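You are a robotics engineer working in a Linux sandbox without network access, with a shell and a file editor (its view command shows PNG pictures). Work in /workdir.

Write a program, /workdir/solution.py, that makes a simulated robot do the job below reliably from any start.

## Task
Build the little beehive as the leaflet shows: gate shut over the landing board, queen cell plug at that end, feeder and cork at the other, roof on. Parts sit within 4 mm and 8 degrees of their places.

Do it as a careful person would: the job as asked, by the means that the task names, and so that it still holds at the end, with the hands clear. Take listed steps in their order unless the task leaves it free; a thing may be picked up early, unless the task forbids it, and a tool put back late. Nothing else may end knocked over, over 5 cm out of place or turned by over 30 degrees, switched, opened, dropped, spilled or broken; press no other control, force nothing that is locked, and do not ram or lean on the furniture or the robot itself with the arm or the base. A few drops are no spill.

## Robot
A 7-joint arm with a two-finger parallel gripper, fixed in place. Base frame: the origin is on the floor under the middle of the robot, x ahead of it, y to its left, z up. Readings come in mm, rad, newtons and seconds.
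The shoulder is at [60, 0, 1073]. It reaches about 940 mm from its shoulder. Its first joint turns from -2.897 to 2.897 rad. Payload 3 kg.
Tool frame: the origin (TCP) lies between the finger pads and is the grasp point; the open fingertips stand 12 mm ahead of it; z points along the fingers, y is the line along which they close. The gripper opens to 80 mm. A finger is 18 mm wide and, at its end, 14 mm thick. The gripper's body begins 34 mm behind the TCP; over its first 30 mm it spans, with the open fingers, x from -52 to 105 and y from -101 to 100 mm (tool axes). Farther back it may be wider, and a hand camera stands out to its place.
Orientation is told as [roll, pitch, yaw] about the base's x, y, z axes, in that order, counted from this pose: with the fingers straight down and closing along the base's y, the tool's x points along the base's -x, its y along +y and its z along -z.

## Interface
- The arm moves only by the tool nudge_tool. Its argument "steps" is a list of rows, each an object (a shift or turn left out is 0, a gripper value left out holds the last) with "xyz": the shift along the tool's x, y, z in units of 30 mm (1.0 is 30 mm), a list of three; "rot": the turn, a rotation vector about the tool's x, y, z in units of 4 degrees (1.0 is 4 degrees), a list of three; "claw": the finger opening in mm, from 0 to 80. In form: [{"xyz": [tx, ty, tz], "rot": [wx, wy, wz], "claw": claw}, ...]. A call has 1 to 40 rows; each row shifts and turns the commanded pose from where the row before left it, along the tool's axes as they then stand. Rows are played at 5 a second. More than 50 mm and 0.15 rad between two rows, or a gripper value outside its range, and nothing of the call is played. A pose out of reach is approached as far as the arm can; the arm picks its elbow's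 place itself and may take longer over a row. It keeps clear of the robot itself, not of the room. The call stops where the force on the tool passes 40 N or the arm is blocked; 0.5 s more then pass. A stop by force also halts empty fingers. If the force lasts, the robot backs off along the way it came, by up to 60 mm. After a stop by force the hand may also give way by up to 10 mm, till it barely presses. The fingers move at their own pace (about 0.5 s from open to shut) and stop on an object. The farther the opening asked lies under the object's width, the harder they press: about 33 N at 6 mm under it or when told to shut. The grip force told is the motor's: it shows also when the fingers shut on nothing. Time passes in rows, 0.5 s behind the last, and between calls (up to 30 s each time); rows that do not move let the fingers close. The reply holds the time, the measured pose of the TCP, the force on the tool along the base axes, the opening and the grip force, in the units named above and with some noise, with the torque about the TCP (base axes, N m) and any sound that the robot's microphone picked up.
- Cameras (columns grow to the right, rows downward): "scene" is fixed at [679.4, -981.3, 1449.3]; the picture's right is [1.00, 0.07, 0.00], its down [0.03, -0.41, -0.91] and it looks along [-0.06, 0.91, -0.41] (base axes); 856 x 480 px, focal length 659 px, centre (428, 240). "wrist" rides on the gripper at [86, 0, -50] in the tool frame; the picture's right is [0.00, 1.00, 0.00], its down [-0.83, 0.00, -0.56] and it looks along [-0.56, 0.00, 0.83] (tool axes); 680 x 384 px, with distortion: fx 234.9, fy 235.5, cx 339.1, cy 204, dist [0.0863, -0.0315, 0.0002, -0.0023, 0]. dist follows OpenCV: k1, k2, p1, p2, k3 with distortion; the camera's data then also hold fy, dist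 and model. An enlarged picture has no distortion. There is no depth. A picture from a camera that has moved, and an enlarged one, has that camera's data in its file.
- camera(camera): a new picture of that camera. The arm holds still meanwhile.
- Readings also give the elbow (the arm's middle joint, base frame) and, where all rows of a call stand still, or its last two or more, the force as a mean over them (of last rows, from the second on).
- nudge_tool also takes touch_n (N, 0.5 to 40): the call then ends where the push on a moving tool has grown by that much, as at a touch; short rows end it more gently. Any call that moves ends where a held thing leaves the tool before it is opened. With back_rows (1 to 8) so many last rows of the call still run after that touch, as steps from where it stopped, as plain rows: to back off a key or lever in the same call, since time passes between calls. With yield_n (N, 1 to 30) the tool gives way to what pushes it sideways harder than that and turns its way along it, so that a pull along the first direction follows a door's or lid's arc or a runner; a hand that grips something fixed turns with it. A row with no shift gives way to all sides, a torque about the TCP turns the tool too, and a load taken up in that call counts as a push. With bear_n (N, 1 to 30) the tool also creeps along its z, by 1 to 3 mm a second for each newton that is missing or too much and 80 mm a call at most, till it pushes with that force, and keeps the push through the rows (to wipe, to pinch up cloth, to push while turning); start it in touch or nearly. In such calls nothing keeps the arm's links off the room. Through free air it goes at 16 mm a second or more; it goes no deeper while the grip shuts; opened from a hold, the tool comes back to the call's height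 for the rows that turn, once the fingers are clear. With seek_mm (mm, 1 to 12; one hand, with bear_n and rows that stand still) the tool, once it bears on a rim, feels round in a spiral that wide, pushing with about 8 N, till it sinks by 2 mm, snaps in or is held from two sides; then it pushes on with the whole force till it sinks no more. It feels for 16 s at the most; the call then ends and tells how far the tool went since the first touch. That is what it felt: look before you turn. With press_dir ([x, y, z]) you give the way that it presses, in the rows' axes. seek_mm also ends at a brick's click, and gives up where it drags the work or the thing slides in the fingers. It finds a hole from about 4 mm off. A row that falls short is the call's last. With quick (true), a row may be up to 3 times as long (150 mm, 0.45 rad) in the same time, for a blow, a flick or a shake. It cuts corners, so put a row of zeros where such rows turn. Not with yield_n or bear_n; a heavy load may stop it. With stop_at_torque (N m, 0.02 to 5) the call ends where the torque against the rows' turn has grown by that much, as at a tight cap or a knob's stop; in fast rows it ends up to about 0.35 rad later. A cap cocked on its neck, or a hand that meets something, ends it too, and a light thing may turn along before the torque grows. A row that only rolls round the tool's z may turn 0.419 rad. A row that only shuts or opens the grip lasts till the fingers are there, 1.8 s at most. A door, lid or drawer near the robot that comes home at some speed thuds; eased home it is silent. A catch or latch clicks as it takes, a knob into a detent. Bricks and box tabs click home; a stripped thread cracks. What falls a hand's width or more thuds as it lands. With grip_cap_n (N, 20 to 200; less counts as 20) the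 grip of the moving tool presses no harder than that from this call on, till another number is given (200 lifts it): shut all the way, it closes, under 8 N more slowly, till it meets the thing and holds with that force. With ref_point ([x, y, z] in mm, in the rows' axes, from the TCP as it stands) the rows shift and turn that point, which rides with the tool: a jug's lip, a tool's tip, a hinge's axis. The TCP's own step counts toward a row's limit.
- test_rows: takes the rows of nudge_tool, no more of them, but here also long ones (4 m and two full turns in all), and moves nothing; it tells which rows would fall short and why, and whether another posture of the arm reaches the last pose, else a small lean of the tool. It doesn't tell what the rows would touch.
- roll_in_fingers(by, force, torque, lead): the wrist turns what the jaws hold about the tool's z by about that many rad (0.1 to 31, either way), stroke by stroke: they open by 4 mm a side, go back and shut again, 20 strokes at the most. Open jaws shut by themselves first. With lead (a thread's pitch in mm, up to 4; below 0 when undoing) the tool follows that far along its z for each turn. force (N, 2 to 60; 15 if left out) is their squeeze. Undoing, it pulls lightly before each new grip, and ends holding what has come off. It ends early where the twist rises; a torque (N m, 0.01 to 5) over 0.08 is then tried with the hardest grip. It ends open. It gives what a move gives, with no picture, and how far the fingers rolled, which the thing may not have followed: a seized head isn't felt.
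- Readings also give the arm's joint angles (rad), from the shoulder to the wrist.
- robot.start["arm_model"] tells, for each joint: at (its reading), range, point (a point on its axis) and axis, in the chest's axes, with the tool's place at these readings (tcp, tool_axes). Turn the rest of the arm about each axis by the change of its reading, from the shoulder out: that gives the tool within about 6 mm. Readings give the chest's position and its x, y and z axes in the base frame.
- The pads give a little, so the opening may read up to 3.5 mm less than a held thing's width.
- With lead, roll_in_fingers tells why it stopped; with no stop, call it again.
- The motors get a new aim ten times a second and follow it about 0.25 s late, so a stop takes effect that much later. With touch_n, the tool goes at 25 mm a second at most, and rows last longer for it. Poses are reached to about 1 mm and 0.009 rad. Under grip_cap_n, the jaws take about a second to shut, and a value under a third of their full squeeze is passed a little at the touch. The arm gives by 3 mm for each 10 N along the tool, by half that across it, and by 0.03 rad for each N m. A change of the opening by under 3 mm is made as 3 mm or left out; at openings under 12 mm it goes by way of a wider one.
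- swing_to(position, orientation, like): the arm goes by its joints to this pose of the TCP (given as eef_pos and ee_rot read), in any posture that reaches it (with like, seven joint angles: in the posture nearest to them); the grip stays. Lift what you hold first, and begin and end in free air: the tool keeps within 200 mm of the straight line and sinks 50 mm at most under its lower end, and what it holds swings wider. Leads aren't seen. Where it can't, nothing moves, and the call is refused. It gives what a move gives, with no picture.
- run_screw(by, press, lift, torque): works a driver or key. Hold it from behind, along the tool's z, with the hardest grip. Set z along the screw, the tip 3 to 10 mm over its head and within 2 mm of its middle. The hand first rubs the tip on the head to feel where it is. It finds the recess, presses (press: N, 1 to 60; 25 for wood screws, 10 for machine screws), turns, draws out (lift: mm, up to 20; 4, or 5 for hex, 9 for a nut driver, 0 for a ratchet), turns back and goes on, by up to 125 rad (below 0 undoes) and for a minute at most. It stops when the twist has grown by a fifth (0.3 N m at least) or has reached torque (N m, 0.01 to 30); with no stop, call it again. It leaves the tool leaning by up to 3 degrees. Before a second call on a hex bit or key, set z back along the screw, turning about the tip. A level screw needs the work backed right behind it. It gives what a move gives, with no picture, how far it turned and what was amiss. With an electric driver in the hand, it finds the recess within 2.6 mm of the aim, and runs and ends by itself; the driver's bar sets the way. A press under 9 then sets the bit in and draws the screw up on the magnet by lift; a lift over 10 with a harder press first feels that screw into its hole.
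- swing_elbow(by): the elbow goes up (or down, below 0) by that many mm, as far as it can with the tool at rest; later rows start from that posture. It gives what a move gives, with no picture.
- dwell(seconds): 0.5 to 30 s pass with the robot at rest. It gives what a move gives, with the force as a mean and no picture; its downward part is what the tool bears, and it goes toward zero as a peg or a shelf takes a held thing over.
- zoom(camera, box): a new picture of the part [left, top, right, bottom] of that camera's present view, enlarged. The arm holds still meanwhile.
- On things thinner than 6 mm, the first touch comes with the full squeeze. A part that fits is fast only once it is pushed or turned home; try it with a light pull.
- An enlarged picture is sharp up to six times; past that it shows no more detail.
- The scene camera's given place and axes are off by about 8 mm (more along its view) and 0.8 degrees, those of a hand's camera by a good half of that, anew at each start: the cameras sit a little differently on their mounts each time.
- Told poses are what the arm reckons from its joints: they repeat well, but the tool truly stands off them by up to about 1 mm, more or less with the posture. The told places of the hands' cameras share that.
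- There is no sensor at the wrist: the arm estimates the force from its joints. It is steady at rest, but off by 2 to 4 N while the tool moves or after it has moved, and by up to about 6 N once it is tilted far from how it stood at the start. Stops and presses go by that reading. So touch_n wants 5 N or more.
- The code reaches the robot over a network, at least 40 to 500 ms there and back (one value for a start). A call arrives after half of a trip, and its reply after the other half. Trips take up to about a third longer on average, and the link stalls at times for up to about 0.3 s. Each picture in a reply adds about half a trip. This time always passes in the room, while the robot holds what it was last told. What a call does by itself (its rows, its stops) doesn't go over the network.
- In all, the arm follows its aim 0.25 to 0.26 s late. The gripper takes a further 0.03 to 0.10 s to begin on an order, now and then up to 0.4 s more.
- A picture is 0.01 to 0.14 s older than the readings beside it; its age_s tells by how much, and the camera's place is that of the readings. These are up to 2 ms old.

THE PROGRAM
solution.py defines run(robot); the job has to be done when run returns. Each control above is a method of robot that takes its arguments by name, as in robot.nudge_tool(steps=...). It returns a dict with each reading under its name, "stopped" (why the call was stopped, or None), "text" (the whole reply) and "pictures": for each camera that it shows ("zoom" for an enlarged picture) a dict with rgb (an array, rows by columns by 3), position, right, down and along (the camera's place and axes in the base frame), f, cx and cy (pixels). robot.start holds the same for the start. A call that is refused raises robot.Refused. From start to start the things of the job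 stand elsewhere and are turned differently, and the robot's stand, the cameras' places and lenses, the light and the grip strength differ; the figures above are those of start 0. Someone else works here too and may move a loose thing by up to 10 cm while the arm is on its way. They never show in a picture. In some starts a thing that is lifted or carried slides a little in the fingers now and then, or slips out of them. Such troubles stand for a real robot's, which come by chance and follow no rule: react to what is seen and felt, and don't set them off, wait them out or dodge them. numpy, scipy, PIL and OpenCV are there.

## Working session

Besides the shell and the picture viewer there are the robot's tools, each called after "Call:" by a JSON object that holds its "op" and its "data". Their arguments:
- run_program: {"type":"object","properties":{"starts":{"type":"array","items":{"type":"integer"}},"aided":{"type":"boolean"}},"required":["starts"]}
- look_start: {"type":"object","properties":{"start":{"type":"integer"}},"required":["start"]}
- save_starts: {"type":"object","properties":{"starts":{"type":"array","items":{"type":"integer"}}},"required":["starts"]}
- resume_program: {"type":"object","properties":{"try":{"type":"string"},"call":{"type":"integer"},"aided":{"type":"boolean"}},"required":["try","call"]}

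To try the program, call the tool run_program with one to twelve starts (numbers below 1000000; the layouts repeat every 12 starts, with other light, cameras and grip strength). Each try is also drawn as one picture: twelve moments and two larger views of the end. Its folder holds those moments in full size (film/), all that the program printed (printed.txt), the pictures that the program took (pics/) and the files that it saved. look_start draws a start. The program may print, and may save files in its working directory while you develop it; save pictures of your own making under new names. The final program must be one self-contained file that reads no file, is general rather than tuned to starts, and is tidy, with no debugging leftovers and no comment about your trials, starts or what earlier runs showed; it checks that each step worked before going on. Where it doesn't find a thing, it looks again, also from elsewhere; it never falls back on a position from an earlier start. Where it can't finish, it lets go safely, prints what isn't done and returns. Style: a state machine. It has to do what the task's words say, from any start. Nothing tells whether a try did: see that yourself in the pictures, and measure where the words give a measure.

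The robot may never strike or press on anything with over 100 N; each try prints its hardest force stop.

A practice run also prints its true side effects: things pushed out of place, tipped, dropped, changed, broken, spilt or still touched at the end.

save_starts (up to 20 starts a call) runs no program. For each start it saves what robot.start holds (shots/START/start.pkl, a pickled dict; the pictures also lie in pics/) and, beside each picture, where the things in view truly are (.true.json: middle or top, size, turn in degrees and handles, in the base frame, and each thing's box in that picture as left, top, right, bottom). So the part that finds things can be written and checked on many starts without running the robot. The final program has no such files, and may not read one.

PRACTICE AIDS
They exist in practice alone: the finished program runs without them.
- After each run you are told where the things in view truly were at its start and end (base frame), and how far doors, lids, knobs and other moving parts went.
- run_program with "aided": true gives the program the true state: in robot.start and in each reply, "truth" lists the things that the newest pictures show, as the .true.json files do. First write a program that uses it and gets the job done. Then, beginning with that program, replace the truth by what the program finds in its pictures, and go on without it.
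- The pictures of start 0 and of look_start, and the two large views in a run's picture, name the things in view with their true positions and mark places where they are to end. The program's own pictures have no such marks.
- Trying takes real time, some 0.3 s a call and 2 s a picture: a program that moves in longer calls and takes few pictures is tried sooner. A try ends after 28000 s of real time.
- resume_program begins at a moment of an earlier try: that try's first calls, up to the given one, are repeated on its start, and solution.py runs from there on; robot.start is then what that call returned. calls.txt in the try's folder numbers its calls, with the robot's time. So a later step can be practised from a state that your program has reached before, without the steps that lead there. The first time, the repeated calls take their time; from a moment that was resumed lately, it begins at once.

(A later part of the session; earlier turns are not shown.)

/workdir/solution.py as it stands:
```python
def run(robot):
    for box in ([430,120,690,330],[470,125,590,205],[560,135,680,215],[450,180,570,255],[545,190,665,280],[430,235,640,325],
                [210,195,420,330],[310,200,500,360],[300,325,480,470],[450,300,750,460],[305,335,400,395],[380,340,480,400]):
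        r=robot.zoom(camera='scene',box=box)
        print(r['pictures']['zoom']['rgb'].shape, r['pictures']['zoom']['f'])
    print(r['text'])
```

Call:
{"op": "run_program", "data": {"starts": [3]}}

```text
start 3: the program ran to its end; ended at 1 s after 12 calls; force stops 0; side effects: none; picture: runs/003_start3/film.png
truly, at the start (base frame, mm): hive floor middle [593.0, 309.0, 816.0], turned -43.0 degrees; notched side wall middle [421.0, 407.0, 790.0], turned -45.0 degrees; notched side wall middle [470.0, 456.0, 790.0], turned -45.0 degrees; blue end wall middle [520.0, 506.0, 804.0], turned -45.0 degrees; entrance wall middle [357.0, 343.0, 804.0], turned -45.0 degrees; wax frame middle [247.0, 481.0, 782.0], turned -45.0 degrees; wax frame middle [293.0, 527.0, 782.0], turned -45.0 degrees; wax frame middle [339.0, 573.0, 782.0], turned -45.0 degrees; red feeder middle [521.0, 683.0, 782.0], turned -63.0 degrees; entrance gate middle [676.0, 123.0, 745.0], turned 54.0 degrees; cover board middle [780.0, 259.0, 748.0], turned 47.0 degrees; cover board middle [817.0, 43.0, 748.0], turned -52.0 degrees; queen cell plug middle [534.0, 156.0, 750.0], turned 77.0 degrees; cork stopper middle [732.0, -32.0, 773.0], turned -45.0 degrees; hive roof middle [917.0, 177.0, 766.0], turned -54.0 degrees
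truly, at the end (base frame, mm): hive floor middle [593.0, 309.0, 816.0], turned -43.0 degrees; notched side wall middle [421.0, 407.0, 790.0], turned -45.0 degrees; notched side wall middle [470.0, 456.0, 790.0], turned -45.0 degrees; blue end wall middle [520.0, 506.0, 804.0], turned -45.0 degrees; entrance wall middle [357.0, 343.0, 804.0], turned -45.0 degrees; wax frame middle [247.0, 481.0, 782.0], turned -45.0 degrees; wax frame middle [293.0, 527.0, 782.0], turned -45.0 degrees; wax frame middle [339.0, 573.0, 782.0], turned -45.0 degrees; red feeder middle [521.0, 683.0, 782.0], turned -63.0 degrees; entrance gate middle [676.0, 123.0, 745.0], turned 54.0 degrees; cover board middle [780.0, 259.0, 748.0], turned 47.0 degrees; cover board middle [817.0, 43.0, 748.0], turned -52.0 degrees; queen cell plug middle [534.0, 156.0, 750.0], turned 77.0 degrees; cork stopper middle [732.0, -32.0, 773.0], turned -45.0 degrees; hive roof middle [917.0, 177.0, 766.0], turned -54.0 degrees
(480, 856, 3) 1507.2
(480, 856, 3) 3956.4
(480, 856, 3) 3956.4
(480, 856, 3) 4220.1
(480, 856, 3) 3516.8
(480, 856, 3) 2687.8
(480, 856, 3) 2344.5
(480, 856, 3) 1978.2
(480, 856, 3) 2182.8
(480, 856, 3) 1881.5
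(480, 856, 3) 5275.2
(480, 856, 3) 5275.2
8.00 times; it has an f, cx and cy of its own
```

```bash
cd /workdir; ls -R runs/003_start3 | head -60; cat runs/003_start3/calls.txt; python3 -c "
from PIL import Image
import glob
fs=sorted(glob.glob('runs/003_start3/pics/*zoom*.png'))
print(fs)
for k in range(3):
    W=Image.new('RGB',(856*2,480*2))
    for i in range(4):
        W.paste(Image.open(fs[k*4+i]),(856*(i%2),480*(i//2)))
    W.save(f'/tmp/sc{k}.png')
"
```

```text
runs/003_start3:
calls.txt
film
film.png
pics
printed.txt
solution.py

runs/003_start3/film:
00_0s.png
01_0s.png
02_0s.png
03_0s.png
04_0s.png
05_0s.png
06_1s.png
07_1s.png
08_1s.png
09_1s.png
10_1s.png
11_1s.png

runs/003_start3/pics:
000_scene.json
000_scene.png
000_wrist.json
000_wrist.png
001_zoom.json
001_zoom.png
002_zoom.json
002_zoom.png
003_zoom.json
003_zoom.png
004_zoom.json
004_zoom.png
005_zoom.json
005_zoom.png
006_zoom.json
006_zoom.png
007_zoom.json
007_zoom.png
008_zoom.json
008_zoom.png
009_zoom.json
009_zoom.png
010_zoom.json
010_zoom.png
011_zoom.json
011_zoom.png
012_zoom.json
012_zoom.png
1 0.1 s zoom
2 0.2 s zoom
3 0.3 s zoom
4 0.4 s zoom
5 0.5 s zoom
6 0.6 s zoom
7 0.7 s zoom
8 0.8 s zoom
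9 0.8 s zoom
10 0.9 s zoom
11 1.1 s zoom
12 1.1 s zoom
['runs/003_start3/pics/001_zoom.png', 'runs/003_start3/pics/002_zoom.png', 'runs/003_start3/pics/003_zoom.png', 'runs/003_start3/pics/004_zoom.png', 'runs/003_start3/pics/005_zoom.png', 'runs/003_start3/pics/006_zoom.png', 'runs/003_start3/pics/007_zoom.png', 'runs/003_start3/pics/008_zoom.png', 'runs/003_start3/pics/009_zoom.png', 'runs/003_start3/pics/010_zoom.png', 'runs/003_start3/pics/011_zoom.png', 'runs/003_start3/pics/012_zoom.png']
```

View /tmp/sc0.png

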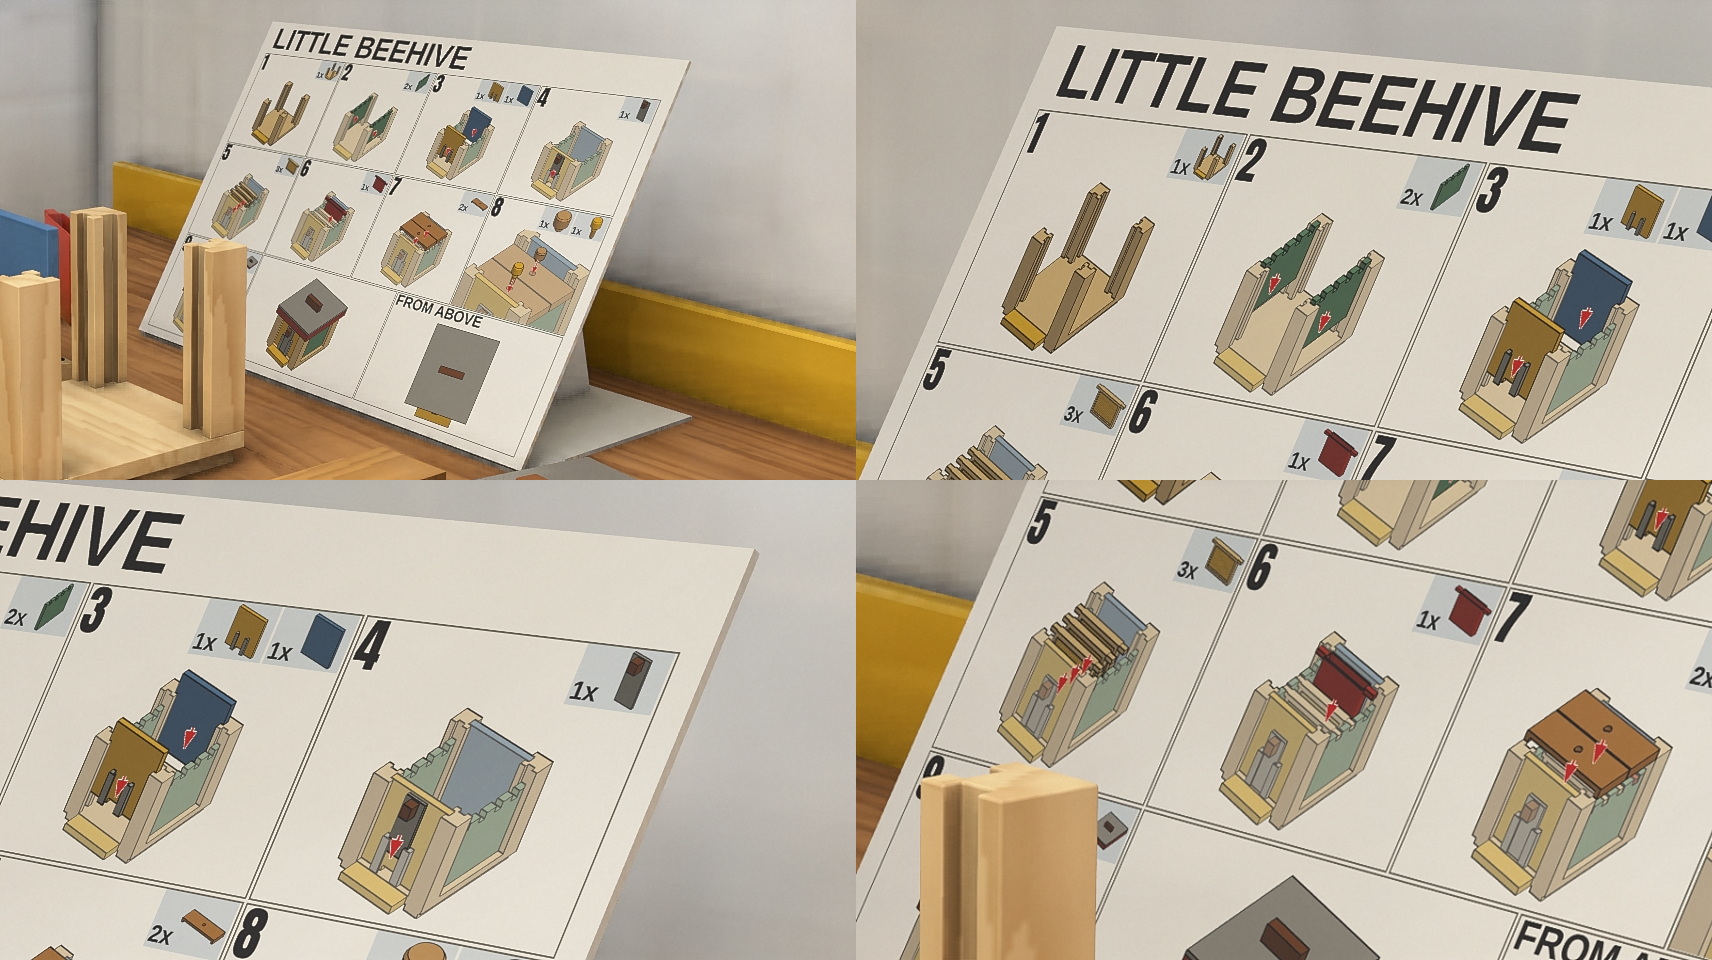

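View /tmp/sc1.png

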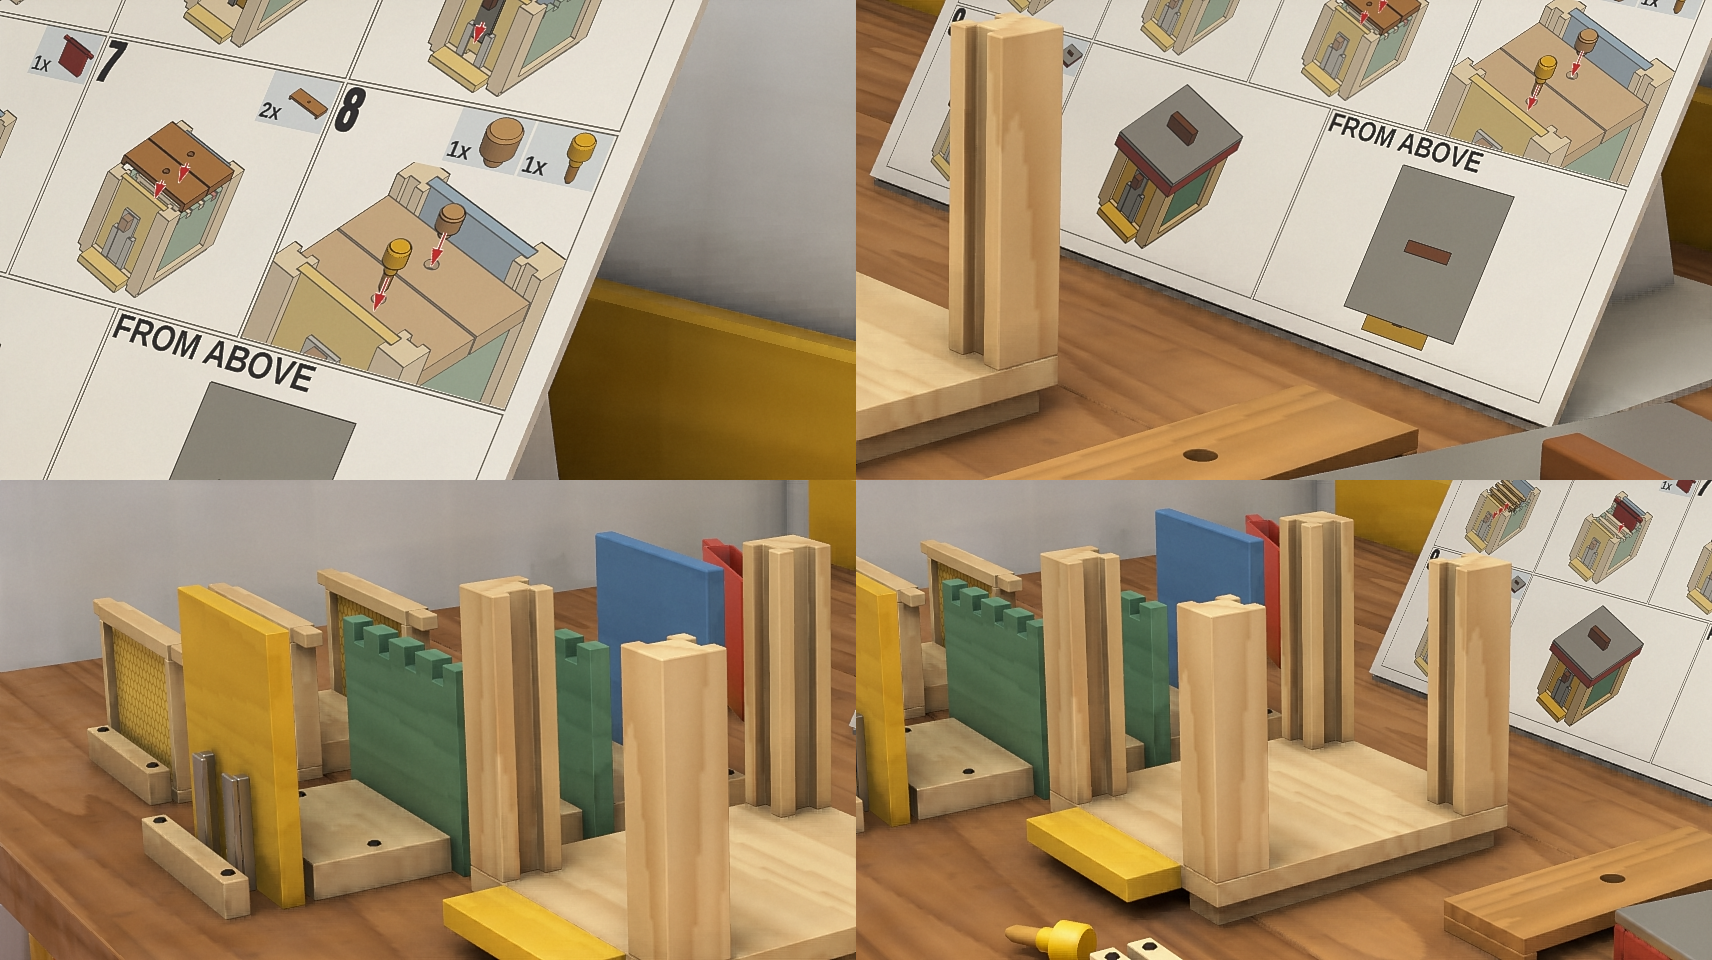

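View /tmp/sc2.png

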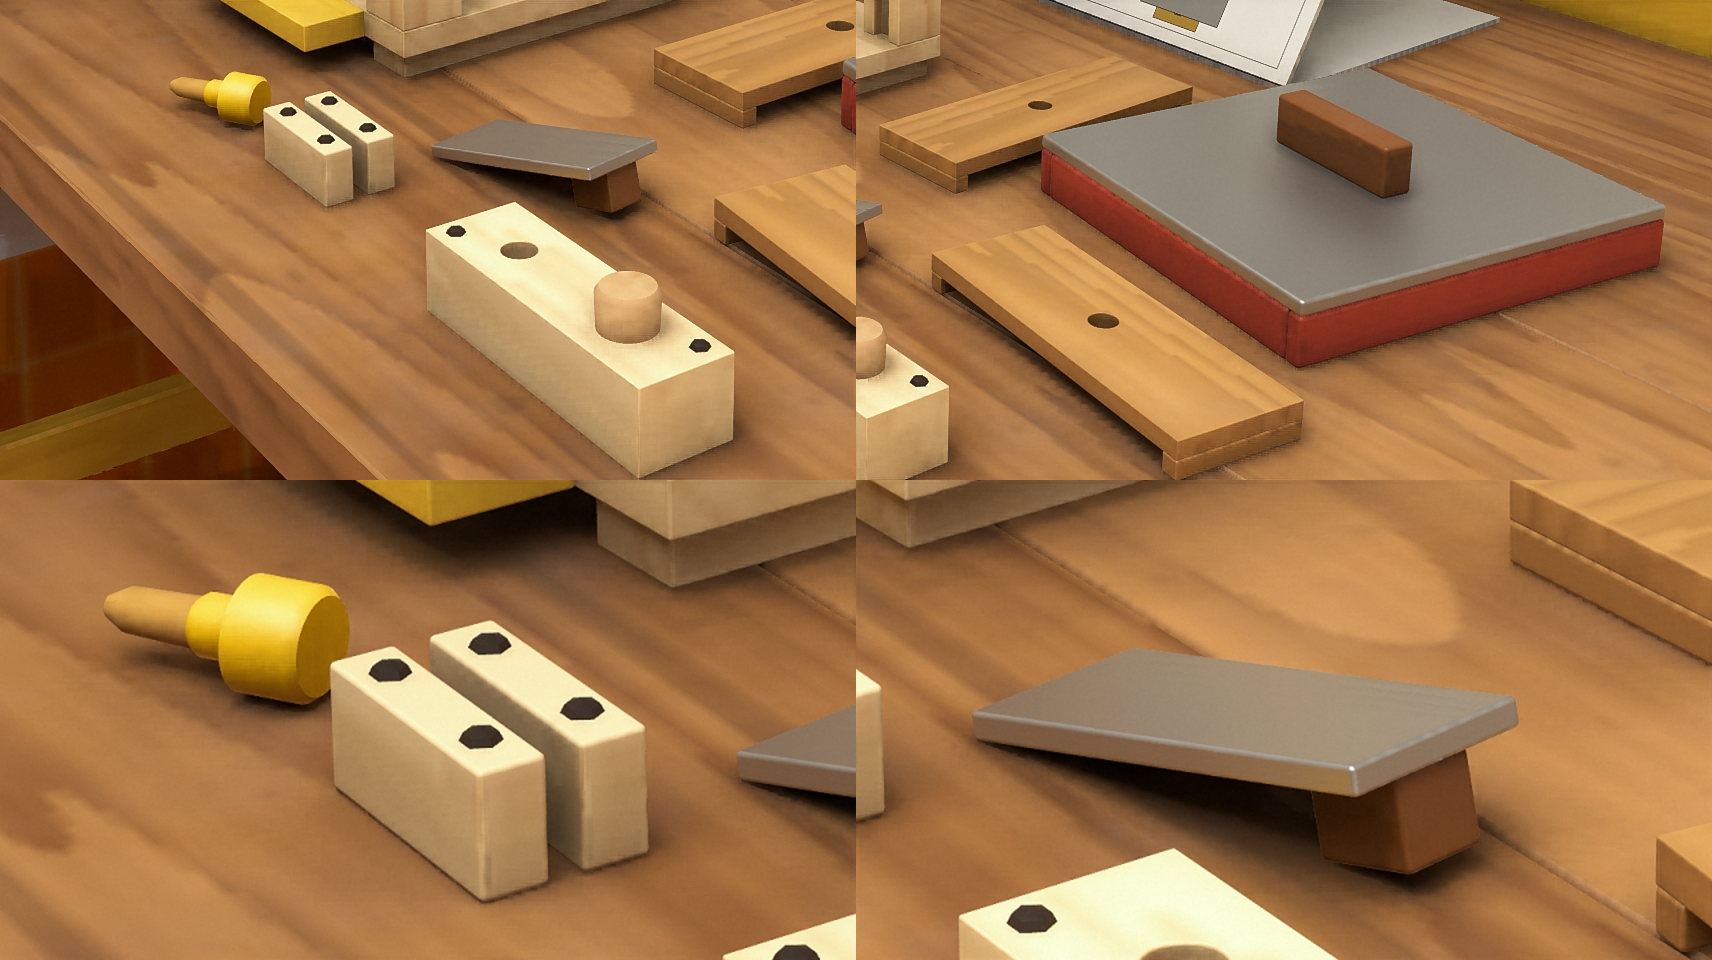

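View /workdir/runs/003_start3/film.png

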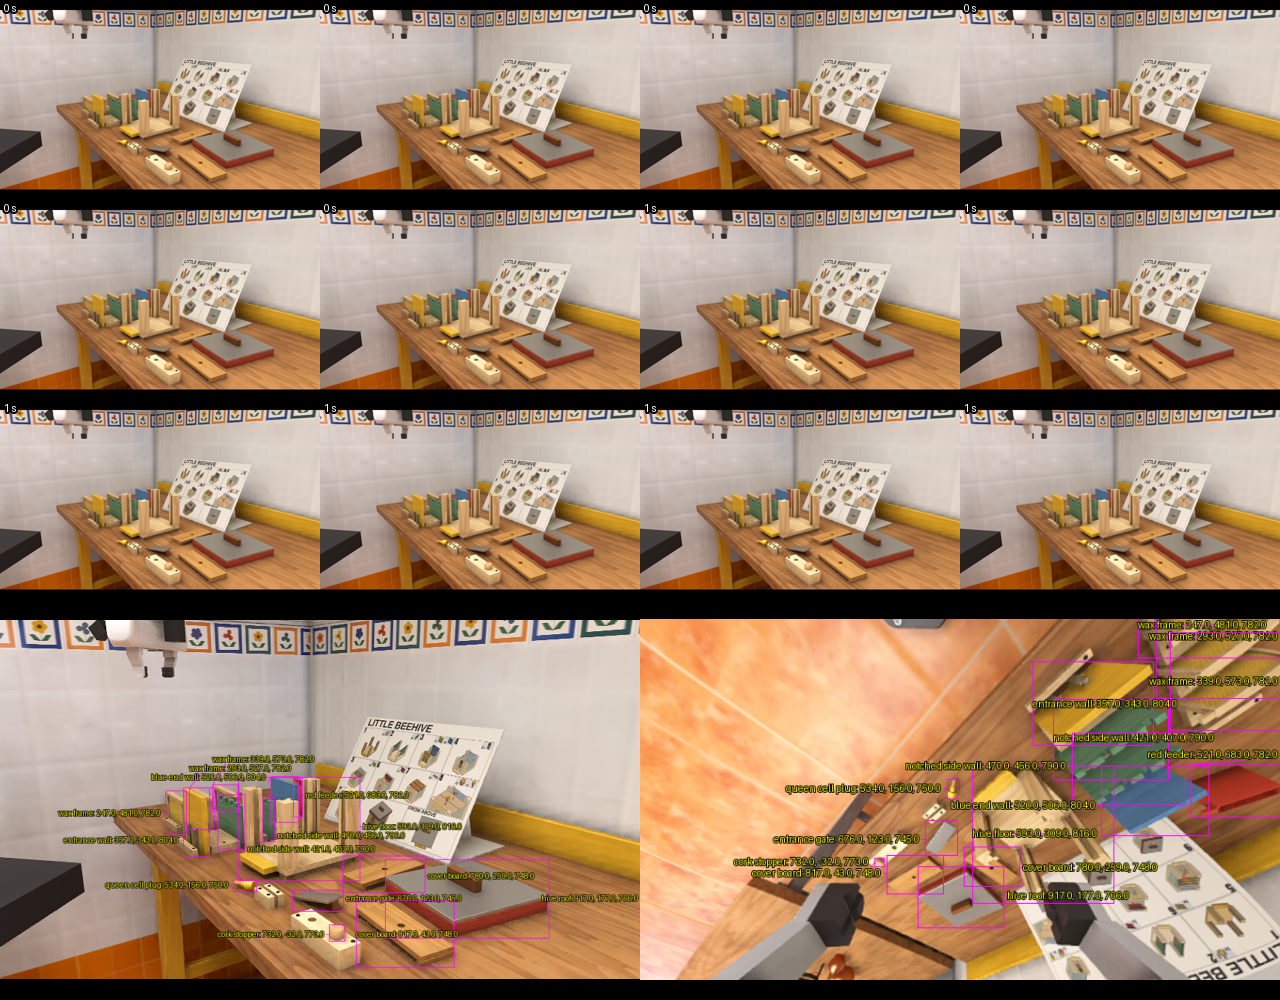

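```bash
mkdir -p /workdir/dev; cd /workdir
cat > dev/base0.py <<'E'
import numpy as np, time, pickle, os
from scipy.spatial.transform import Rotation as Rot
R0=np.diag([-1.,1,-1])
def rpyR(r): return Rot.from_euler('xyz',r).as_matrix()@R0
def Rrpy(R): return Rot.from_matrix(R@R0).as_euler('xyz').tolist()
def Rz(a): return Rot.from_euler('z',a,degrees=True).as_matrix()
def Ry(a): return Rot.from_euler('y',a,degrees=True).as_matrix()
def Rx(a): return Rot.from_euler('x',a,degrees=True).as_matrix()
def rows(p0,Ra,p1,Rb,step=45,ang=0.14):
    rv=Rot.from_matrix(Ra.T@Rb).as_rotvec()
    n=int(max(1,np.ceil(np.linalg.norm(p1-p0)/step),np.ceil(np.linalg.norm(rv)/ang)))
    out=[];R=Ra
    for i in range(n):
        out.append({'xyz':(R.T@(p1-p0)/n/30).tolist(),'rot':(np.degrees(rv)/n/4).tolist()})
        R=R@Rot.from_rotvec(rv/n).as_matrix()
    return out
class Arm:
    def __init__(s,robot):
        s.r=robot; s.take(robot.start)
    def take(s,r):
        s.last=r; s.p=np.array(r['eef_pos']); s.R=rpyR(r['ee_rot']); return r
    def go(s,p,R,**k):
        t=time.time()
        r=s.take(s.r.nudge_tool(steps=rows(s.p,s.R,np.array(p,float),R),**k))
        print('go',np.round(p,1),'err',np.round(s.p-p,1),np.round(np.degrees(Rot.from_matrix(s.R@R.T).as_rotvec()),2),r['stopped'],r['time'],r['joint angles'],r['ft_force'],list(r.get('pictures',{})),round(time.time()-t,2))
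        return r
    def view(s,target,dist,yaw,pitch=0):
        R=Rz(yaw)@Ry(pitch)@R0
        cam=np.array(target)-dist*(R@np.array([-.5623,0,.8269]))
        return s.go(cam-R@np.array([86,0,-50.]),R)
    def zoom(s,z,cx=339,cy=204,cam='wrist'):
        w,h=(340/z,192/z) if cam=='wrist' else (428/z,240/z)
        t=time.time()
        r=s.r.zoom(camera=cam,box=[cx-w,cy-h,cx+w,cy+h]); print('zoom',round(time.time()-t,2)); return r
E
cat dev/base0.py > solution.py; cat >> solution.py <<'E'
def run(robot):
    print(os.getcwd())
    a=Arm(robot)
    H=[593,309,830]
    r=a.view(H,330,27,20); print(r['text'])
    r=robot.camera(camera='wrist'); print(r['text'])
    r=a.zoom(2); print(r['text'], {k:v for k,v in r['pictures']['zoom'].items() if k!='rgb'})
    r=a.zoom(3,150,100); print({k:v for k,v in r['pictures']['zoom'].items() if k!='rgb'})
    r=robot.zoom(camera='wrist',box=[200,100,400,300]); print(r['pictures']['zoom']['rgb'].shape,{k:v for k,v in r['pictures']['zoom'].items() if k!='rgb'})
    r=robot.test_rows(steps=rows(a.p,a.R,np.array([917,177,790.]),Rz(12)@R0,1000,10)); print(r)
    r=robot.test_rows(steps=rows(a.p,a.R,np.array([917,177,790.]),Rz(12)@Ry(-40)@R0,1000,10)); print(r['text'])
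    r=robot.test_rows(steps=rows(a.p,a.R,np.array([850,0,790.]),R0,1000,10)); print(r['text'])
    t=time.time();r=a.take(robot.swing_to(position=[500,100,1000],orientation=[0,0,1.0])); print(r['text'],time.time()-t)
    r=a.take(robot.dwell(seconds=0.5)); print(r['text'])
    for i in range(3): a.go([500,100,1000],Rz(57.3)@R0)
    a.go([520,100,1000],Rz(57.3)@R0)
    a.go([520,100,990],Rz(57.3)@R0)
    a.go([520.5,100,990],Rz(57.3)@R0)
    a.go([521,100,990],Rz(57.3)@R0)
E
```

```text
(no output)
```

Call:
{"op": "run_program", "data": {"starts": [3], "aided": true}}

```text
start 3: the program ran to its end; ended at 11 s after 17 calls; force stops 0; side effects: none; picture: runs/004_start3/film.png
truly, at the start (base frame, mm): hive floor middle [593.0, 309.0, 816.0], turned -43.0 degrees; notched side wall middle [421.0, 407.0, 790.0], turned -45.0 degrees; notched side wall middle [470.0, 456.0, 790.0], turned -45.0 degrees; blue end wall middle [520.0, 506.0, 804.0], turned -45.0 degrees; entrance wall middle [357.0, 343.0, 804.0], turned -45.0 degrees; wax frame middle [247.0, 481.0, 782.0], turned -45.0 degrees; wax frame middle [293.0, 527.0, 782.0], turned -45.0 degrees; wax frame middle [339.0, 573.0, 782.0], turned -45.0 degrees; red feeder middle [521.0, 683.0, 782.0], turned -63.0 degrees; entrance gate middle [676.0, 123.0, 745.0], turned 54.0 degrees; cover board middle [780.0, 259.0, 748.0], turned 47.0 degrees; cover board middle [817.0, 43.0, 748.0], turned -52.0 degrees; queen cell plug middle [534.0, 156.0, 750.0], turned 77.0 degrees; cork stopper middle [732.0, -32.0, 773.0], turned -45.0 degrees; hive roof middle [917.0, 177.0, 766.0], turned -54.0 degrees
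truly, at the end (base frame, mm): hive floor middle [593.0, 309.0, 816.0], turned -43.0 degrees; notched side wall middle [421.0, 407.0, 790.0], turned -45.0 degrees; notched side wall middle [470.0, 456.0, 790.0], turned -45.0 degrees; blue end wall middle [520.0, 506.0, 804.0], turned -45.0 degrees; entrance wall middle [357.0, 343.0, 804.0], turned -45.0 degrees; wax frame middle [247.0, 481.0, 782.0], turned -45.0 degrees; wax frame middle [293.0, 527.0, 782.0], turned -45.0 degrees; wax frame middle [339.0, 573.0, 782.0], turned -45.0 degrees; red feeder middle [521.0, 683.0, 782.0], turned -63.0 degrees; entrance gate middle [676.0, 123.0, 745.0], turned 54.0 degrees; cover board middle [780.0, 259.0, 748.0], turned 47.0 degrees; cover board middle [817.0, 43.0, 748.0], turned -52.0 degrees; queen cell plug middle [534.0, 156.0, 750.0], turned 77.0 degrees; cork stopper middle [732.0, -32.0, 773.0], turned -45.0 degrees; hive roof middle [917.0, 177.0, 766.0], turned -54.0 degrees
], 'size': [161.0, 57.0, 16.0], 'yaw': -52.0, 'tilt': 0, 'foot_top_z': [740.0, 756.0]}, {'name': 'queen cell plug', 'centre': [534.0, 156.0, 750.0], 'size': [20.0, 20.0, 42.0], 'yaw': 77.0, 'tilt': 90, 'foot_top_z': [740.0, 760.0]}, {'name': 'cork stopper', 'centre': [732.0, -32.0, 773.0], 'size': [21.0, 21.0, 22.0], 'yaw': -45.0, 'tilt': 0, 'foot_top_z': [762.0, 784.0]}, {'name': 'hive roof', 'centre': [917.0, 177.0, 766.0], 'size': [181.0, 197.0, 53.0], 'yaw': -54.0, 'tilt': 0, 'foot_top_z': [740.0, 793.0]}, {'name': 'leaflet', 'centre': [817.0, 549.0, 873.0], 'size': [420.0, 193.0, 265.0], 'yaw': -43.0, 'tilt': 0, 'foot_top_z': [740.0, 1005.0]}], 'pictures': {}}
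every row is in reach
every row is in reach
time: 4.7
eef_pos: [499.6, 100.2, 1000.5]
ee_rot: [-0.002, -0.002, 1.002]
ft_force: [0.7, -0.1, 0.0]
moment: [0.15, 0.07, 0.04]
finger_gap: 80.0
grasp_force: 0.1
joint angles: [0.232, -0.195, -0.009, 2.489, -0.002, 0.846, -0.777]
elbow: [79.0, 4.1, 1398.9]
chest position: [-0.1, -0.2, 1072.9]
chest axes: [[1.0, 0.0, 0.0], [0.0, 1.0, 0.0001], [0.0, -0.0001, 1.0]] 1.121044397354126
time: 5.7
eef_pos: [499.6, 100.4, 1000.2]
ee_rot: [0.0, 0.0, 1.002]
ft_force: [0.6, -0.1, 0.0]
mean force: [0.63, -0.09, -0.04]
moment: [0.14, 0.06, 0.05]
finger_gap: 80.0
grasp_force: 0.1
joint angles: [0.234, -0.194, -0.009, 2.487, -0.003, 0.848, -0.775]
elbow: [80.1, 4.1, 1399.0]
chest position: [-0.1, -0.1, 1072.9]
chest axes: [[1.0, 0.0, 0.0], [0.0, 1.0, 0.0], [0.0, 0.0, 1.0]]
go [ 500  100 1000] err [ 0.7 -0.6  0.1] [ 0.  0. -0.] None 6.5 [0.232, -0.19, -0.01, 2.484, -0.003, 0.848, -0.777] [0.7, -0.1, 0.0] [] 0.52
go [ 500  100 1000] err [-0.6  0.3 -0.8] [-0.06 -0.1   0.11] None 7.3 [0.234, -0.192, -0.009, 2.489, -0.003, 0.845, -0.775] [0.6, -0.5, 0.2] [] 0.37
go [ 500  100 1000] err [ 0.5 -0.5  0.1] [0.   0.   0.11] None 8.2 [0.232, -0.192, -0.01, 2.484, -0.003, 0.848, -0.777] [0.5, -0.6, -0.2] [] 0.44
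go [ 520  100 1000] err [0.3 0.2 0.5] [ 0.    0.   -0.46] None 9.0 [0.229, -0.134, -0.014, 2.421, -0.003, 0.855, -0.775] [-0.9, -0.4, -0.4] [] 0.39
go [520 100 990] err [-0.8 -0.1 -0.3] [-0.1   0.06 -0.  ] None 9.7 [0.229, -0.12, -0.014, 2.436, -0.003, 0.826, -0.784] [-0.4, 0.6, -1.4] [] 0.39
go [520.5 100.  990. ] err [0.8 0.  0.3] [ 0.  0. -0.] None 10.5 [0.229, -0.117, -0.014, 2.429, -0.003, 0.827, -0.784] [-0.6, 1.0, -1.2] [] 0.38
go [521 100 990] err [0.1 0.  0.2] [ 0.  0. -0.] None 11.3 [0.229, -0.117, -0.014, 2.431, -0.003, 0.827, -0.784] [-0.9, 1.0, -1.0] [] 0.37
```

```bash
cd /workdir; cut -c1-700 runs/004_start3/printed.txt | head -50; ls runs/004_start3/pics; cat runs/004_start3/pics/00[1-4]*.json | cut -c1-1500
```

```text
/workdir/runs/004_start3
go [ 577.6  301.1 1073.5] err [ 0.1 -0.   0.1] [ 0.15 -0.06  0.35] None 1.8 [0.508, 0.386, 0.017, 1.489, 0.012, 1.613, 0.045] [0.5, -0.7, -0.6] [] 0.84
time: 1.8
eef_pos: [577.7, 301.1, 1073.6]
ee_rot: [0.002, 0.347, 0.478]
ft_force: [0.5, -0.7, -0.6]
moment: [0.18, -0.03, -0.07]
finger_gap: 80.0
grasp_force: 0.0
joint angles: [0.508, 0.386, 0.017, 1.489, 0.012, 1.613, 0.045]
elbow: [229.9, 96.0, 1335.1]
joints allow a turn about the tool's z of: [2.094, -3.84]
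chest position: [-0.2, -0.1, 1072.9]
chest axes: [[1.0, 0.0, 0.0001], [0.0, 1.0, 0.0], [-0.0001, 0.0, 1.0]]
taken
zoom 0.51
2.04 times; it has an f, cx and cy of its own {'position': array([ 521.5,  271.9, 1148.1]), 'right': array([-0.4576,  0.8892,  0.002 ]), 'down': array([0.8622, 0.4431, 0.2456]), 'along': array([ 0.2175,  0.1142, -0.9694]), 'f': 478.3, 'cx': 338.6, 'cy': 192.4, 'age_s': 0.021}
zoom 0.51
{'position': array([ 521.3,  271.9, 1148.5]), 'right': array([-0.457 ,  0.8895,  0.0019]), 'down': array([0.8621, 0.4423, 0.2471]), 'along': array([ 0.219 ,  0.1146, -0.969 ]), 'f': 731.6, 'cx': 898.1, 'cy': 501.9, 'age_s': 0.031}
(385, 680, 3) {'position': array([ 521.1,  271.9, 1148.7]), 'right': array([-0.4565,  0.8897,  0.0017]), 'down': array([0.8622, 0.4419, 0.2475]), 'along': array([ 0.2194,  0.1145, -0.9688]), 'f': 461.1, 'cx': 413.0, 'cy': 199.9, 'age_s': 0.021}
{'stopped': None, 'text': 'would fall short: row 1 (row 1: the arm is stretched; short by 134.0 mm and 0.122 rad; no clear posture reaches the last pose from here)', 'would fall short': 'row 1 (row 1: the arm is stretched; short by 134.0 mm and 0.122 rad; no clear posture reaches the last pose from here)', 'truth': [{'name': 'hive floor', 'centre': [593.0, 309.0, 816.0], 'size': [162.0, 208.0, 152.0], 'yaw': -43.0, 'tilt': 0, 'foot_top_z': [740.0, 892.0]}, {'name': 'notched side wall', 'centre': [421.0, 407.0, 790.0], 'size': [129.0, 11.0, 100.0], 'yaw': -45.0, 'tilt': 0, 'foot_top_z': [740.0, 840.0]}, {'name': 'notched side wall', 'centre': [470.0, 456.0, 790.0], 'size': [129.0, 11.0, 100.0
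every row is in reach
every row is in reach
time: 4.7
eef_pos: [499.6, 100.2, 1000.5]
ee_rot: [-0.002, -0.002, 1.002]
ft_force: [0.7, -0.1, 0.0]
moment: [0.15, 0.07, 0.04]
finger_gap: 80.0
grasp_force: 0.1
joint angles: [0.232, -0.195, -0.009, 2.489, -0.002, 0.846, -0.777]
elbow: [79.0, 4.1, 1398.9]
chest position: [-0.1, -0.2, 1072.9]
chest axes: [[1.0, 0.0, 0.0], [0.0, 1.0, 0.0001], [0.0, -0.0001, 1.0]] 1.121044397354126
time: 5.7
eef_pos: [499.6, 100.4, 1000.2]
ee_rot: [0.0, 0.0, 1.002]
ft_force: [0.6, -0.1, 0.0]
mean force: [0.63, -0.09, -0.04]
moment: [0.14, 0.06, 0.05]
finger_gap: 80.0
grasp_force: 0.1
joint angles: [0.234, -0.194, -0.009, 2.487, -0.003, 0.848, -0.775]
elbow: [80.1, 4.1, 1399.0]
chest position: [-0.1, -0.1, 1072.9]
chest axes: [[1.0, 0.0, 0.0], [0.0, 1.0, 0.0], [0.0, 0.0, 1.0]]
go [ 500  100 1000] err [ 0.7 -0.6  0.1] [ 0.  0. -0.] None 6.5 [0.232, -0.19, -0.01, 2.484, -0.003, 0.848, -0.777] [0.7, -0.1, 0.0] [] 0.52
go [ 500  100 1000] err [-0.6  0.3 -0.8] [-0.06 -0.1   0.11] None 7.3 [0.234, -0.192, -0.009, 2.489, -0.003, 0.845, -0.775] [0.6, -0.5, 0.2] [] 0.37
go [ 500  100 1000] err [ 0.5 -0.5  0.1] [0.   0.   0.11] None 8.2 [0.232, -0.192, -0.01, 2.484, -0.003, 0.848, -0.777] [0.5, -0.6, -0.2] [] 0.44
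go [ 520  100 1000] err [0.3 0.2 0.5] [ 0.    0.   -0.46] None 9.0 [0.229, -0.134, -0.014, 2.421, -0.003, 0.855, -0.775] [-0.9, -0.4, -0.4] [] 0.39
000_scene.json
000_scene.png
000_wrist.json
000_wrist.png
002_wrist.json
002_wrist.png
003_zoom.json
003_zoom.png
004_zoom.json
004_zoom.png
005_zoom.json
005_zoom.png
{"position": [521.7, 272.1, 1148.6], "right": [-0.4582, 0.8889, 0.0023], "down": [0.8619, 0.4435, 0.2458], "along": [0.2175, 0.1147, -0.9694], "f": 234.9, "cx": 339.1, "cy": 204.0, "fy": 235.5, "dist": [0.0863, -0.0315, 0.0002, -0.0023, 0], "model": "radial", "age_s": 0.031}{"position": [521.5, 271.9, 1148.1], "right": [-0.4576, 0.8892, 0.002], "down": [0.8622, 0.4431, 0.2456], "along": [0.2175, 0.1142, -0.9694], "f": 478.3, "cx": 338.6, "cy": 192.4, "age_s": 0.021}{"position": [521.3, 271.9, 1148.5], "right": [-0.457, 0.8895, 0.0019], "down": [0.8621, 0.4423, 0.2471], "along": [0.219, 0.1146, -0.969], "f": 731.6, "cx": 898.1, "cy": 501.9, "age_s": 0.031}
```

```bash
cd /workdir; cat > dev/mont.py <<'E'
import sys
from PIL import Image, ImageDraw
def mont(fs,out,cols=2,scale=1.0):
    ims=[Image.open(f).convert('RGB') if isinstance(f,str) else Image.fromarray(f) for f in fs]
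    if scale!=1: ims=[i.resize((int(i.width*scale),int(i.height*scale)),Image.LANCZOS) for i in ims]
    w=max(i.width for i in ims);h=max(i.height for i in ims)
    W=Image.new('RGB',(w*cols,h*((len(ims)+cols-1)//cols)))
    for k,i in enumerate(ims):
        W.paste(i,(w*(k%cols),h*(k//cols)))
        if isinstance(fs[k],str): ImageDraw.Draw(W).text((w*(k%cols)+3,h*(k//cols)+3),fs[k].split('/')[-1],fill=(0,255,255))
    W.save(out)
if __name__=='__main__':
    mont(sys.argv[3:],'/tmp/m.png',int(sys.argv[1]),float(sys.argv[2]))
E
python3 dev/mont.py 2 1 runs/004_start3/pics/00[2-5]*.png
```

```text
(no output)
```

View /tmp/m.png

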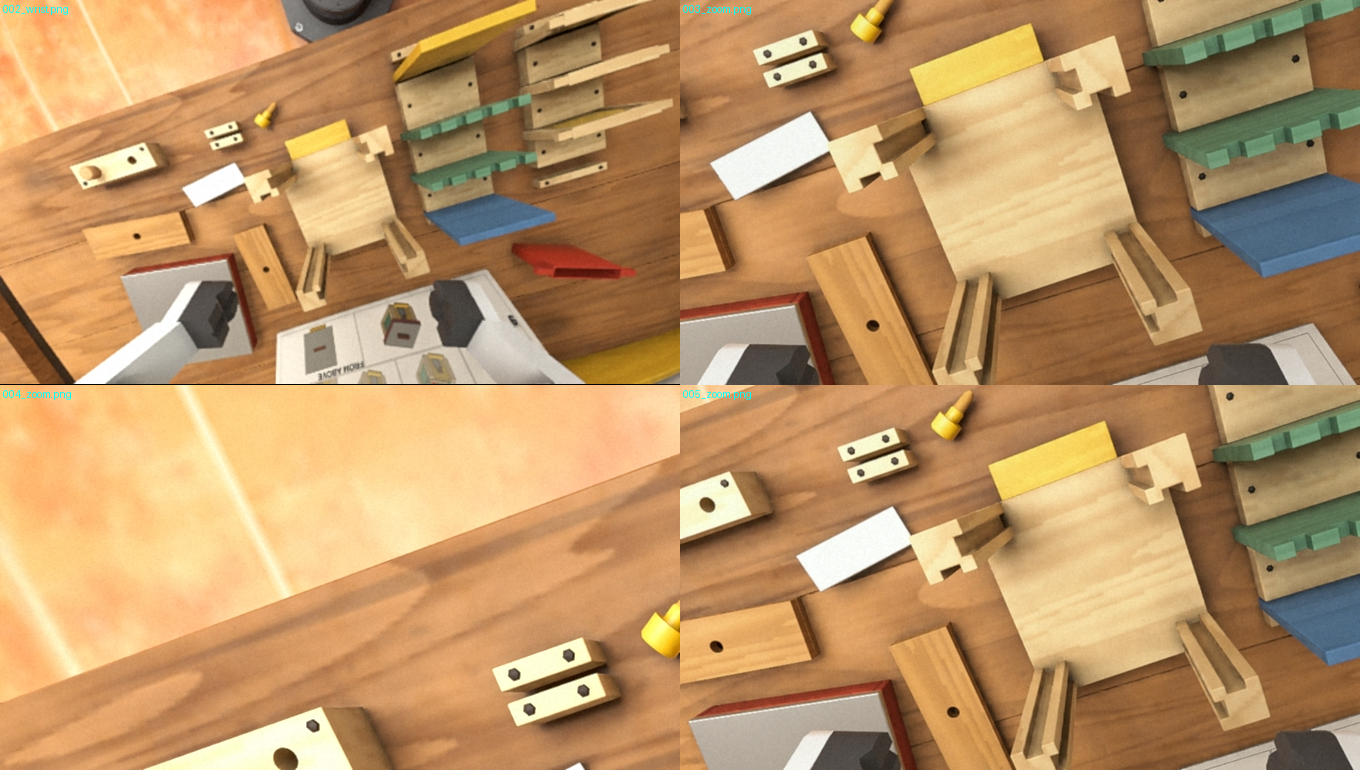

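```bash
cd /workdir; cat >> dev/base0.py <<'E'
class Rec(Arm):
    def __init__(s,robot):
        super().__init__(robot); s.data=[]; s.cp=s.p.copy(); s.cR=s.R.copy()
    def go(s,p,R,**k):
        p=np.array(p,float)
        r=s.take(s.r.nudge_tool(steps=rows(s.cp,s.cR,p,R)+[{}]*2,**k))
        e=np.linalg.norm(s.p-p)
        print('go',np.round(p,1),'err',np.round(s.p-p,1),np.round(np.degrees(Rot.from_matrix(s.R@R.T).as_rotvec()),2),r['stopped'],r['time'],r['joint angles'],r['ft_force'],r['elbow'])
        if e>3 or r['stopped']: s.cp,s.cR=s.p.copy(),s.R.copy()
        else: s.cp,s.cR=p,R
        return r
    def snap(s,tag,z,**k):
        d=s.take(s.r.dwell(seconds=0.5))
        r=s.zoom(z,**k)
        pic=r['pictures']['zoom']
        s.data.append(dict(tag=tag,pic=pic,p=s.p,R=s.R,q=d['joint angles'],cam=k.get('cam','wrist')))
    def save(s): pickle.dump(s.data,open('data.pkl','wb'))
E
cat dev/base0.py > solution.py; cat >> solution.py <<'E'
def run(robot):
    a=Rec(robot)
    H=[593,309,830]
    for yaw,pitch,d in [(47,34,300),(47,15,290),(0,20,300),(-43,20,300),(-80,30,300),(90,20,300),(137,20,300),(180,25,300),(137,34,300),(47,0,300)]:
        a.view(H,d,yaw,pitch); a.snap('hive',2)
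    a.view(H,300,47,25)
    # rack
    for T,tag in [([440,430,800],'walls'),([290,525,790],'frames')]:
        for yaw,pitch,d in [(45,34,290),(45,0,300),(135,10,300),(200,10,300),(135,34,290),(45,10,300),(-45,10,300)]:
            a.view(T,d,yaw,pitch); a.snap(tag,2.2)
    for yaw,pitch,d in [(45,0,300),(80,5,300),(20,5,300)]:
        a.view([521,683,790],d,yaw,pitch); a.snap('feeder',3.5)
    a.go([500,300,1080],Rz(30)@R0)
    for T,tag,z in [([600,120,750],'small',3),([732,0,760],'cork',4),([800,150,750],'cover',2)]:
        for yaw,pitch,d in [(10,25,300),(10,0,300),(70,10,300),(-50,10,300),(-90,25,300)]:
            a.view(T,d,yaw,pitch); a.snap(tag,z)
    for yaw,pitch,d in [(10,0,330),(30,0,330),(-20,0,330)]:
        a.view([917,177,770],d,yaw,pitch); a.snap('roof',2)
    a.save()
E
```

```text
(no output)
```

Call:
{"op": "run_program", "data": {"starts": [3]}}

```text
start 3: the program ran to its end; ended at 179 s after 137 calls; force stops 0; side effects: none; picture: runs/005_start3/film.png
truly, at the start (base frame, mm): hive floor middle [593.0, 309.0, 816.0], turned -43.0 degrees; notched side wall middle [421.0, 407.0, 790.0], turned -45.0 degrees; notched side wall middle [470.0, 456.0, 790.0], turned -45.0 degrees; blue end wall middle [520.0, 506.0, 804.0], turned -45.0 degrees; entrance wall middle [357.0, 343.0, 804.0], turned -45.0 degrees; wax frame middle [247.0, 481.0, 782.0], turned -45.0 degrees; wax frame middle [293.0, 527.0, 782.0], turned -45.0 degrees; wax frame middle [339.0, 573.0, 782.0], turned -45.0 degrees; red feeder middle [521.0, 683.0, 782.0], turned -63.0 degrees; entrance gate middle [676.0, 123.0, 745.0], turned 54.0 degrees; cover board middle [780.0, 259.0, 748.0], turned 47.0 degrees; cover board middle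 [817.0, 43.0, 748.0], turned -52.0 degrees; queen cell plug middle [534.0, 156.0, 750.0], turned 77.0 degrees; cork stopper middle [732.0, -32.0, 773.0], turned -45.0 degrees; hive roof middle [917.0, 177.0, 766.0], turned -54.0 degrees
truly, at the end (base frame, mm): hive floor middle [593.0, 309.0, 816.0], turned -43.0 degrees; notched side wall middle [421.0, 407.0, 790.0], turned -45.0 degrees; notched side wall middle [470.0, 456.0, 790.0], turned -45.0 degrees; blue end wall middle [520.0, 506.0, 804.0], turned -45.0 degrees; entrance wall middle [357.0, 343.0, 804.0], turned -45.0 degrees; wax frame middle [247.0, 481.0, 782.0], turned -45.0 degrees; wax frame middle [293.0, 527.0, 782.0], turned -45.0 degrees; wax frame middle [339.0, 573.0, 782.0], turned -45.0 degrees; red feeder middle [521.0, 683.0, 782.0], turned -63.0 degrees; entrance gate middle [676.0, 123.0, 745.0], turned 54.0 degrees; cover board middle [780.0, 259.0, 748.0], turned 47.0 degrees; cover board middle [817.0, 43.0, 748.0], turned -52.0 degrees; queen cell plug middle [534.0, 156.0, 750.0], turned 77.0 degrees; cork stopper middle [732.0, -32.0, 773.0], turned -45.0 degrees; hive roof middle [917.0, 177.0, 766.0], turned -54.0 degrees; leaflet middle [817.0, 549.0, 873.0], turned -43.0 degrees
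.1, 0.0] [181.1, 34.1, 1375.2]
zoom 0.67
go [600.  111.2 964.5] err [ 0.3 -1.7 -0.6] [-0.02  0.1  -0.02] None 127.9 [0.208, 0.147, -0.108, 2.201, 0.618, 0.848, 1.246] [-0.4, 1.4, -0.7] [186.1, 18.0, 1374.2]
zoom 0.81
go [740.6   1.5 974.5] err [-0.1 -1.8 -1.6] [-0.09  0.49 -0.2 ] None 132.6 [0.044, 0.881, -0.042, 0.934, -0.038, 1.766, -0.161] [-0.4, -0.6, -1.7] [355.9, 9.0, 1210.0]
zoom 0.69
go [650.6 -14.4 958.1] err [-0.5 -1.7 -1.3] [-0.05  0.28 -0.09] None 135.6 [0.005, 0.262, -0.033, 2.033, 0.01, 0.852, -0.206] [0.7, 0.8, 0.7] [221.0, -2.1, 1357.0]
zoom 0.64
go [715.9 -44.2 969.4] err [-0.2 -1.7 -1.2] [ 0.05  0.22 -0.14] None 139.3 [-0.073, 0.463, 0.049, 1.686, -0.213, 1.063, -1.136] [0.9, -0.2, -0.4] [275.0, -12.0, 1319.0]
zoom 0.66
go [701.8  36.  969.4] err [ 0.2 -2.7 -1.3] [ 0.44  0.22 -0.33] None 144.4 [0.171, 0.456, -0.18, 1.693, 0.244, 1.127, 0.763] [-0.6, -0.3, -0.4] [272.1, 20.9, 1321.1]
zoom 0.74
go [732.   -8.8 974.5] err [-0.1  0.1  0. ] [-0.31  0.   -0.13] None 147.8 [0.054, 0.513, -0.206, 1.623, 0.586, 1.148, 1.162] [-0.9, -0.1, -0.3] [286.1, -3.9, 1309.0]
zoom 0.62
go [808.6 151.5 964.5] err [-32.4 -65.4   3.6] [ -0.53  -0.22 -40.55] None 151.1 [0.047, 1.164, 0.0, 0.452, 0.236, 1.887, 0.614] [-0.3, -0.3, -0.2] [383.0, 15.0, 1122.0]
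zoom 0.87
go [718.6 135.6 948.1] err [-0.1  1.   0.3] [ 0.06  0.01 -0.32] None 154.6 [0.264, 0.501, -0.068, 1.688, 0.042, 0.955, 0.009] [0.8, 0.2, -0.8] [277.9, 52.8, 1311.0]
zoom 0.74
go [783.9 105.8 959.4] err [ 0.4 -0.1 -0.2] [ 0.41 -0.15 -0.21] None 158.3 [0.15, 0.752, 0.044, 1.223, -0.183, 1.257, -0.97] [0.4, 0.5, -0.7] [332.8, 45.1, 1247.0]
zoom 0.72
go [769.8 186.  959.4] err [ 1.3 -0.2  0.2] [ 0.17  0.29 -0.17] None 163.4 [0.316, 0.77, -0.148, 1.201, 0.274, 1.274, 0.986] [1.2, 0.2, -0.8] [329.0, 74.8, 1243.0]
zoom 0.66
go [800.  141.2 964.5] err [ 0.8 -0.2 -0.5] [ 0.38 -0.   -0.07] None 166.7 [0.192, 0.75, -0.145, 1.272, 0.597, 1.154, 1.407] [-1.0, -0.4, -1.0] [331.9, 40.9, 1248.0]
zoom 0.7
go [819.  159.7 992.9] err [ 0.6 -0.2  0.3] [ 0.32  0.17 -0.2 ] None 171.4 [0.236, 0.88, -0.056, 0.932, 0.051, 1.333, 0.016] [-1.0, 0.9, -0.9] [348.9, 65.0, 1211.0]
zoom 0.8
go [830.8 127.2 992.9] err [ 0.7 -0.7  0.2] [ 0.09  0.19 -0.09] None 174.2 [0.166, 0.922, -0.01, 0.855, 0.01, 1.367, -0.363] [0.4, 0.5, -0.1] [358.1, 49.1, 1198.0]
zoom 0.64
go [823.4 211.1 992.9] err [ 0.7 -1.   0.6] [ 0.16 -0.06 -0.23] None 177.7 [0.311, 1.025, -0.11, 0.677, 0.096, 1.442, 0.595] [0.3, 0.5, -0.7] [360.0, 87.0, 1167.0]
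zoom 0.8
```

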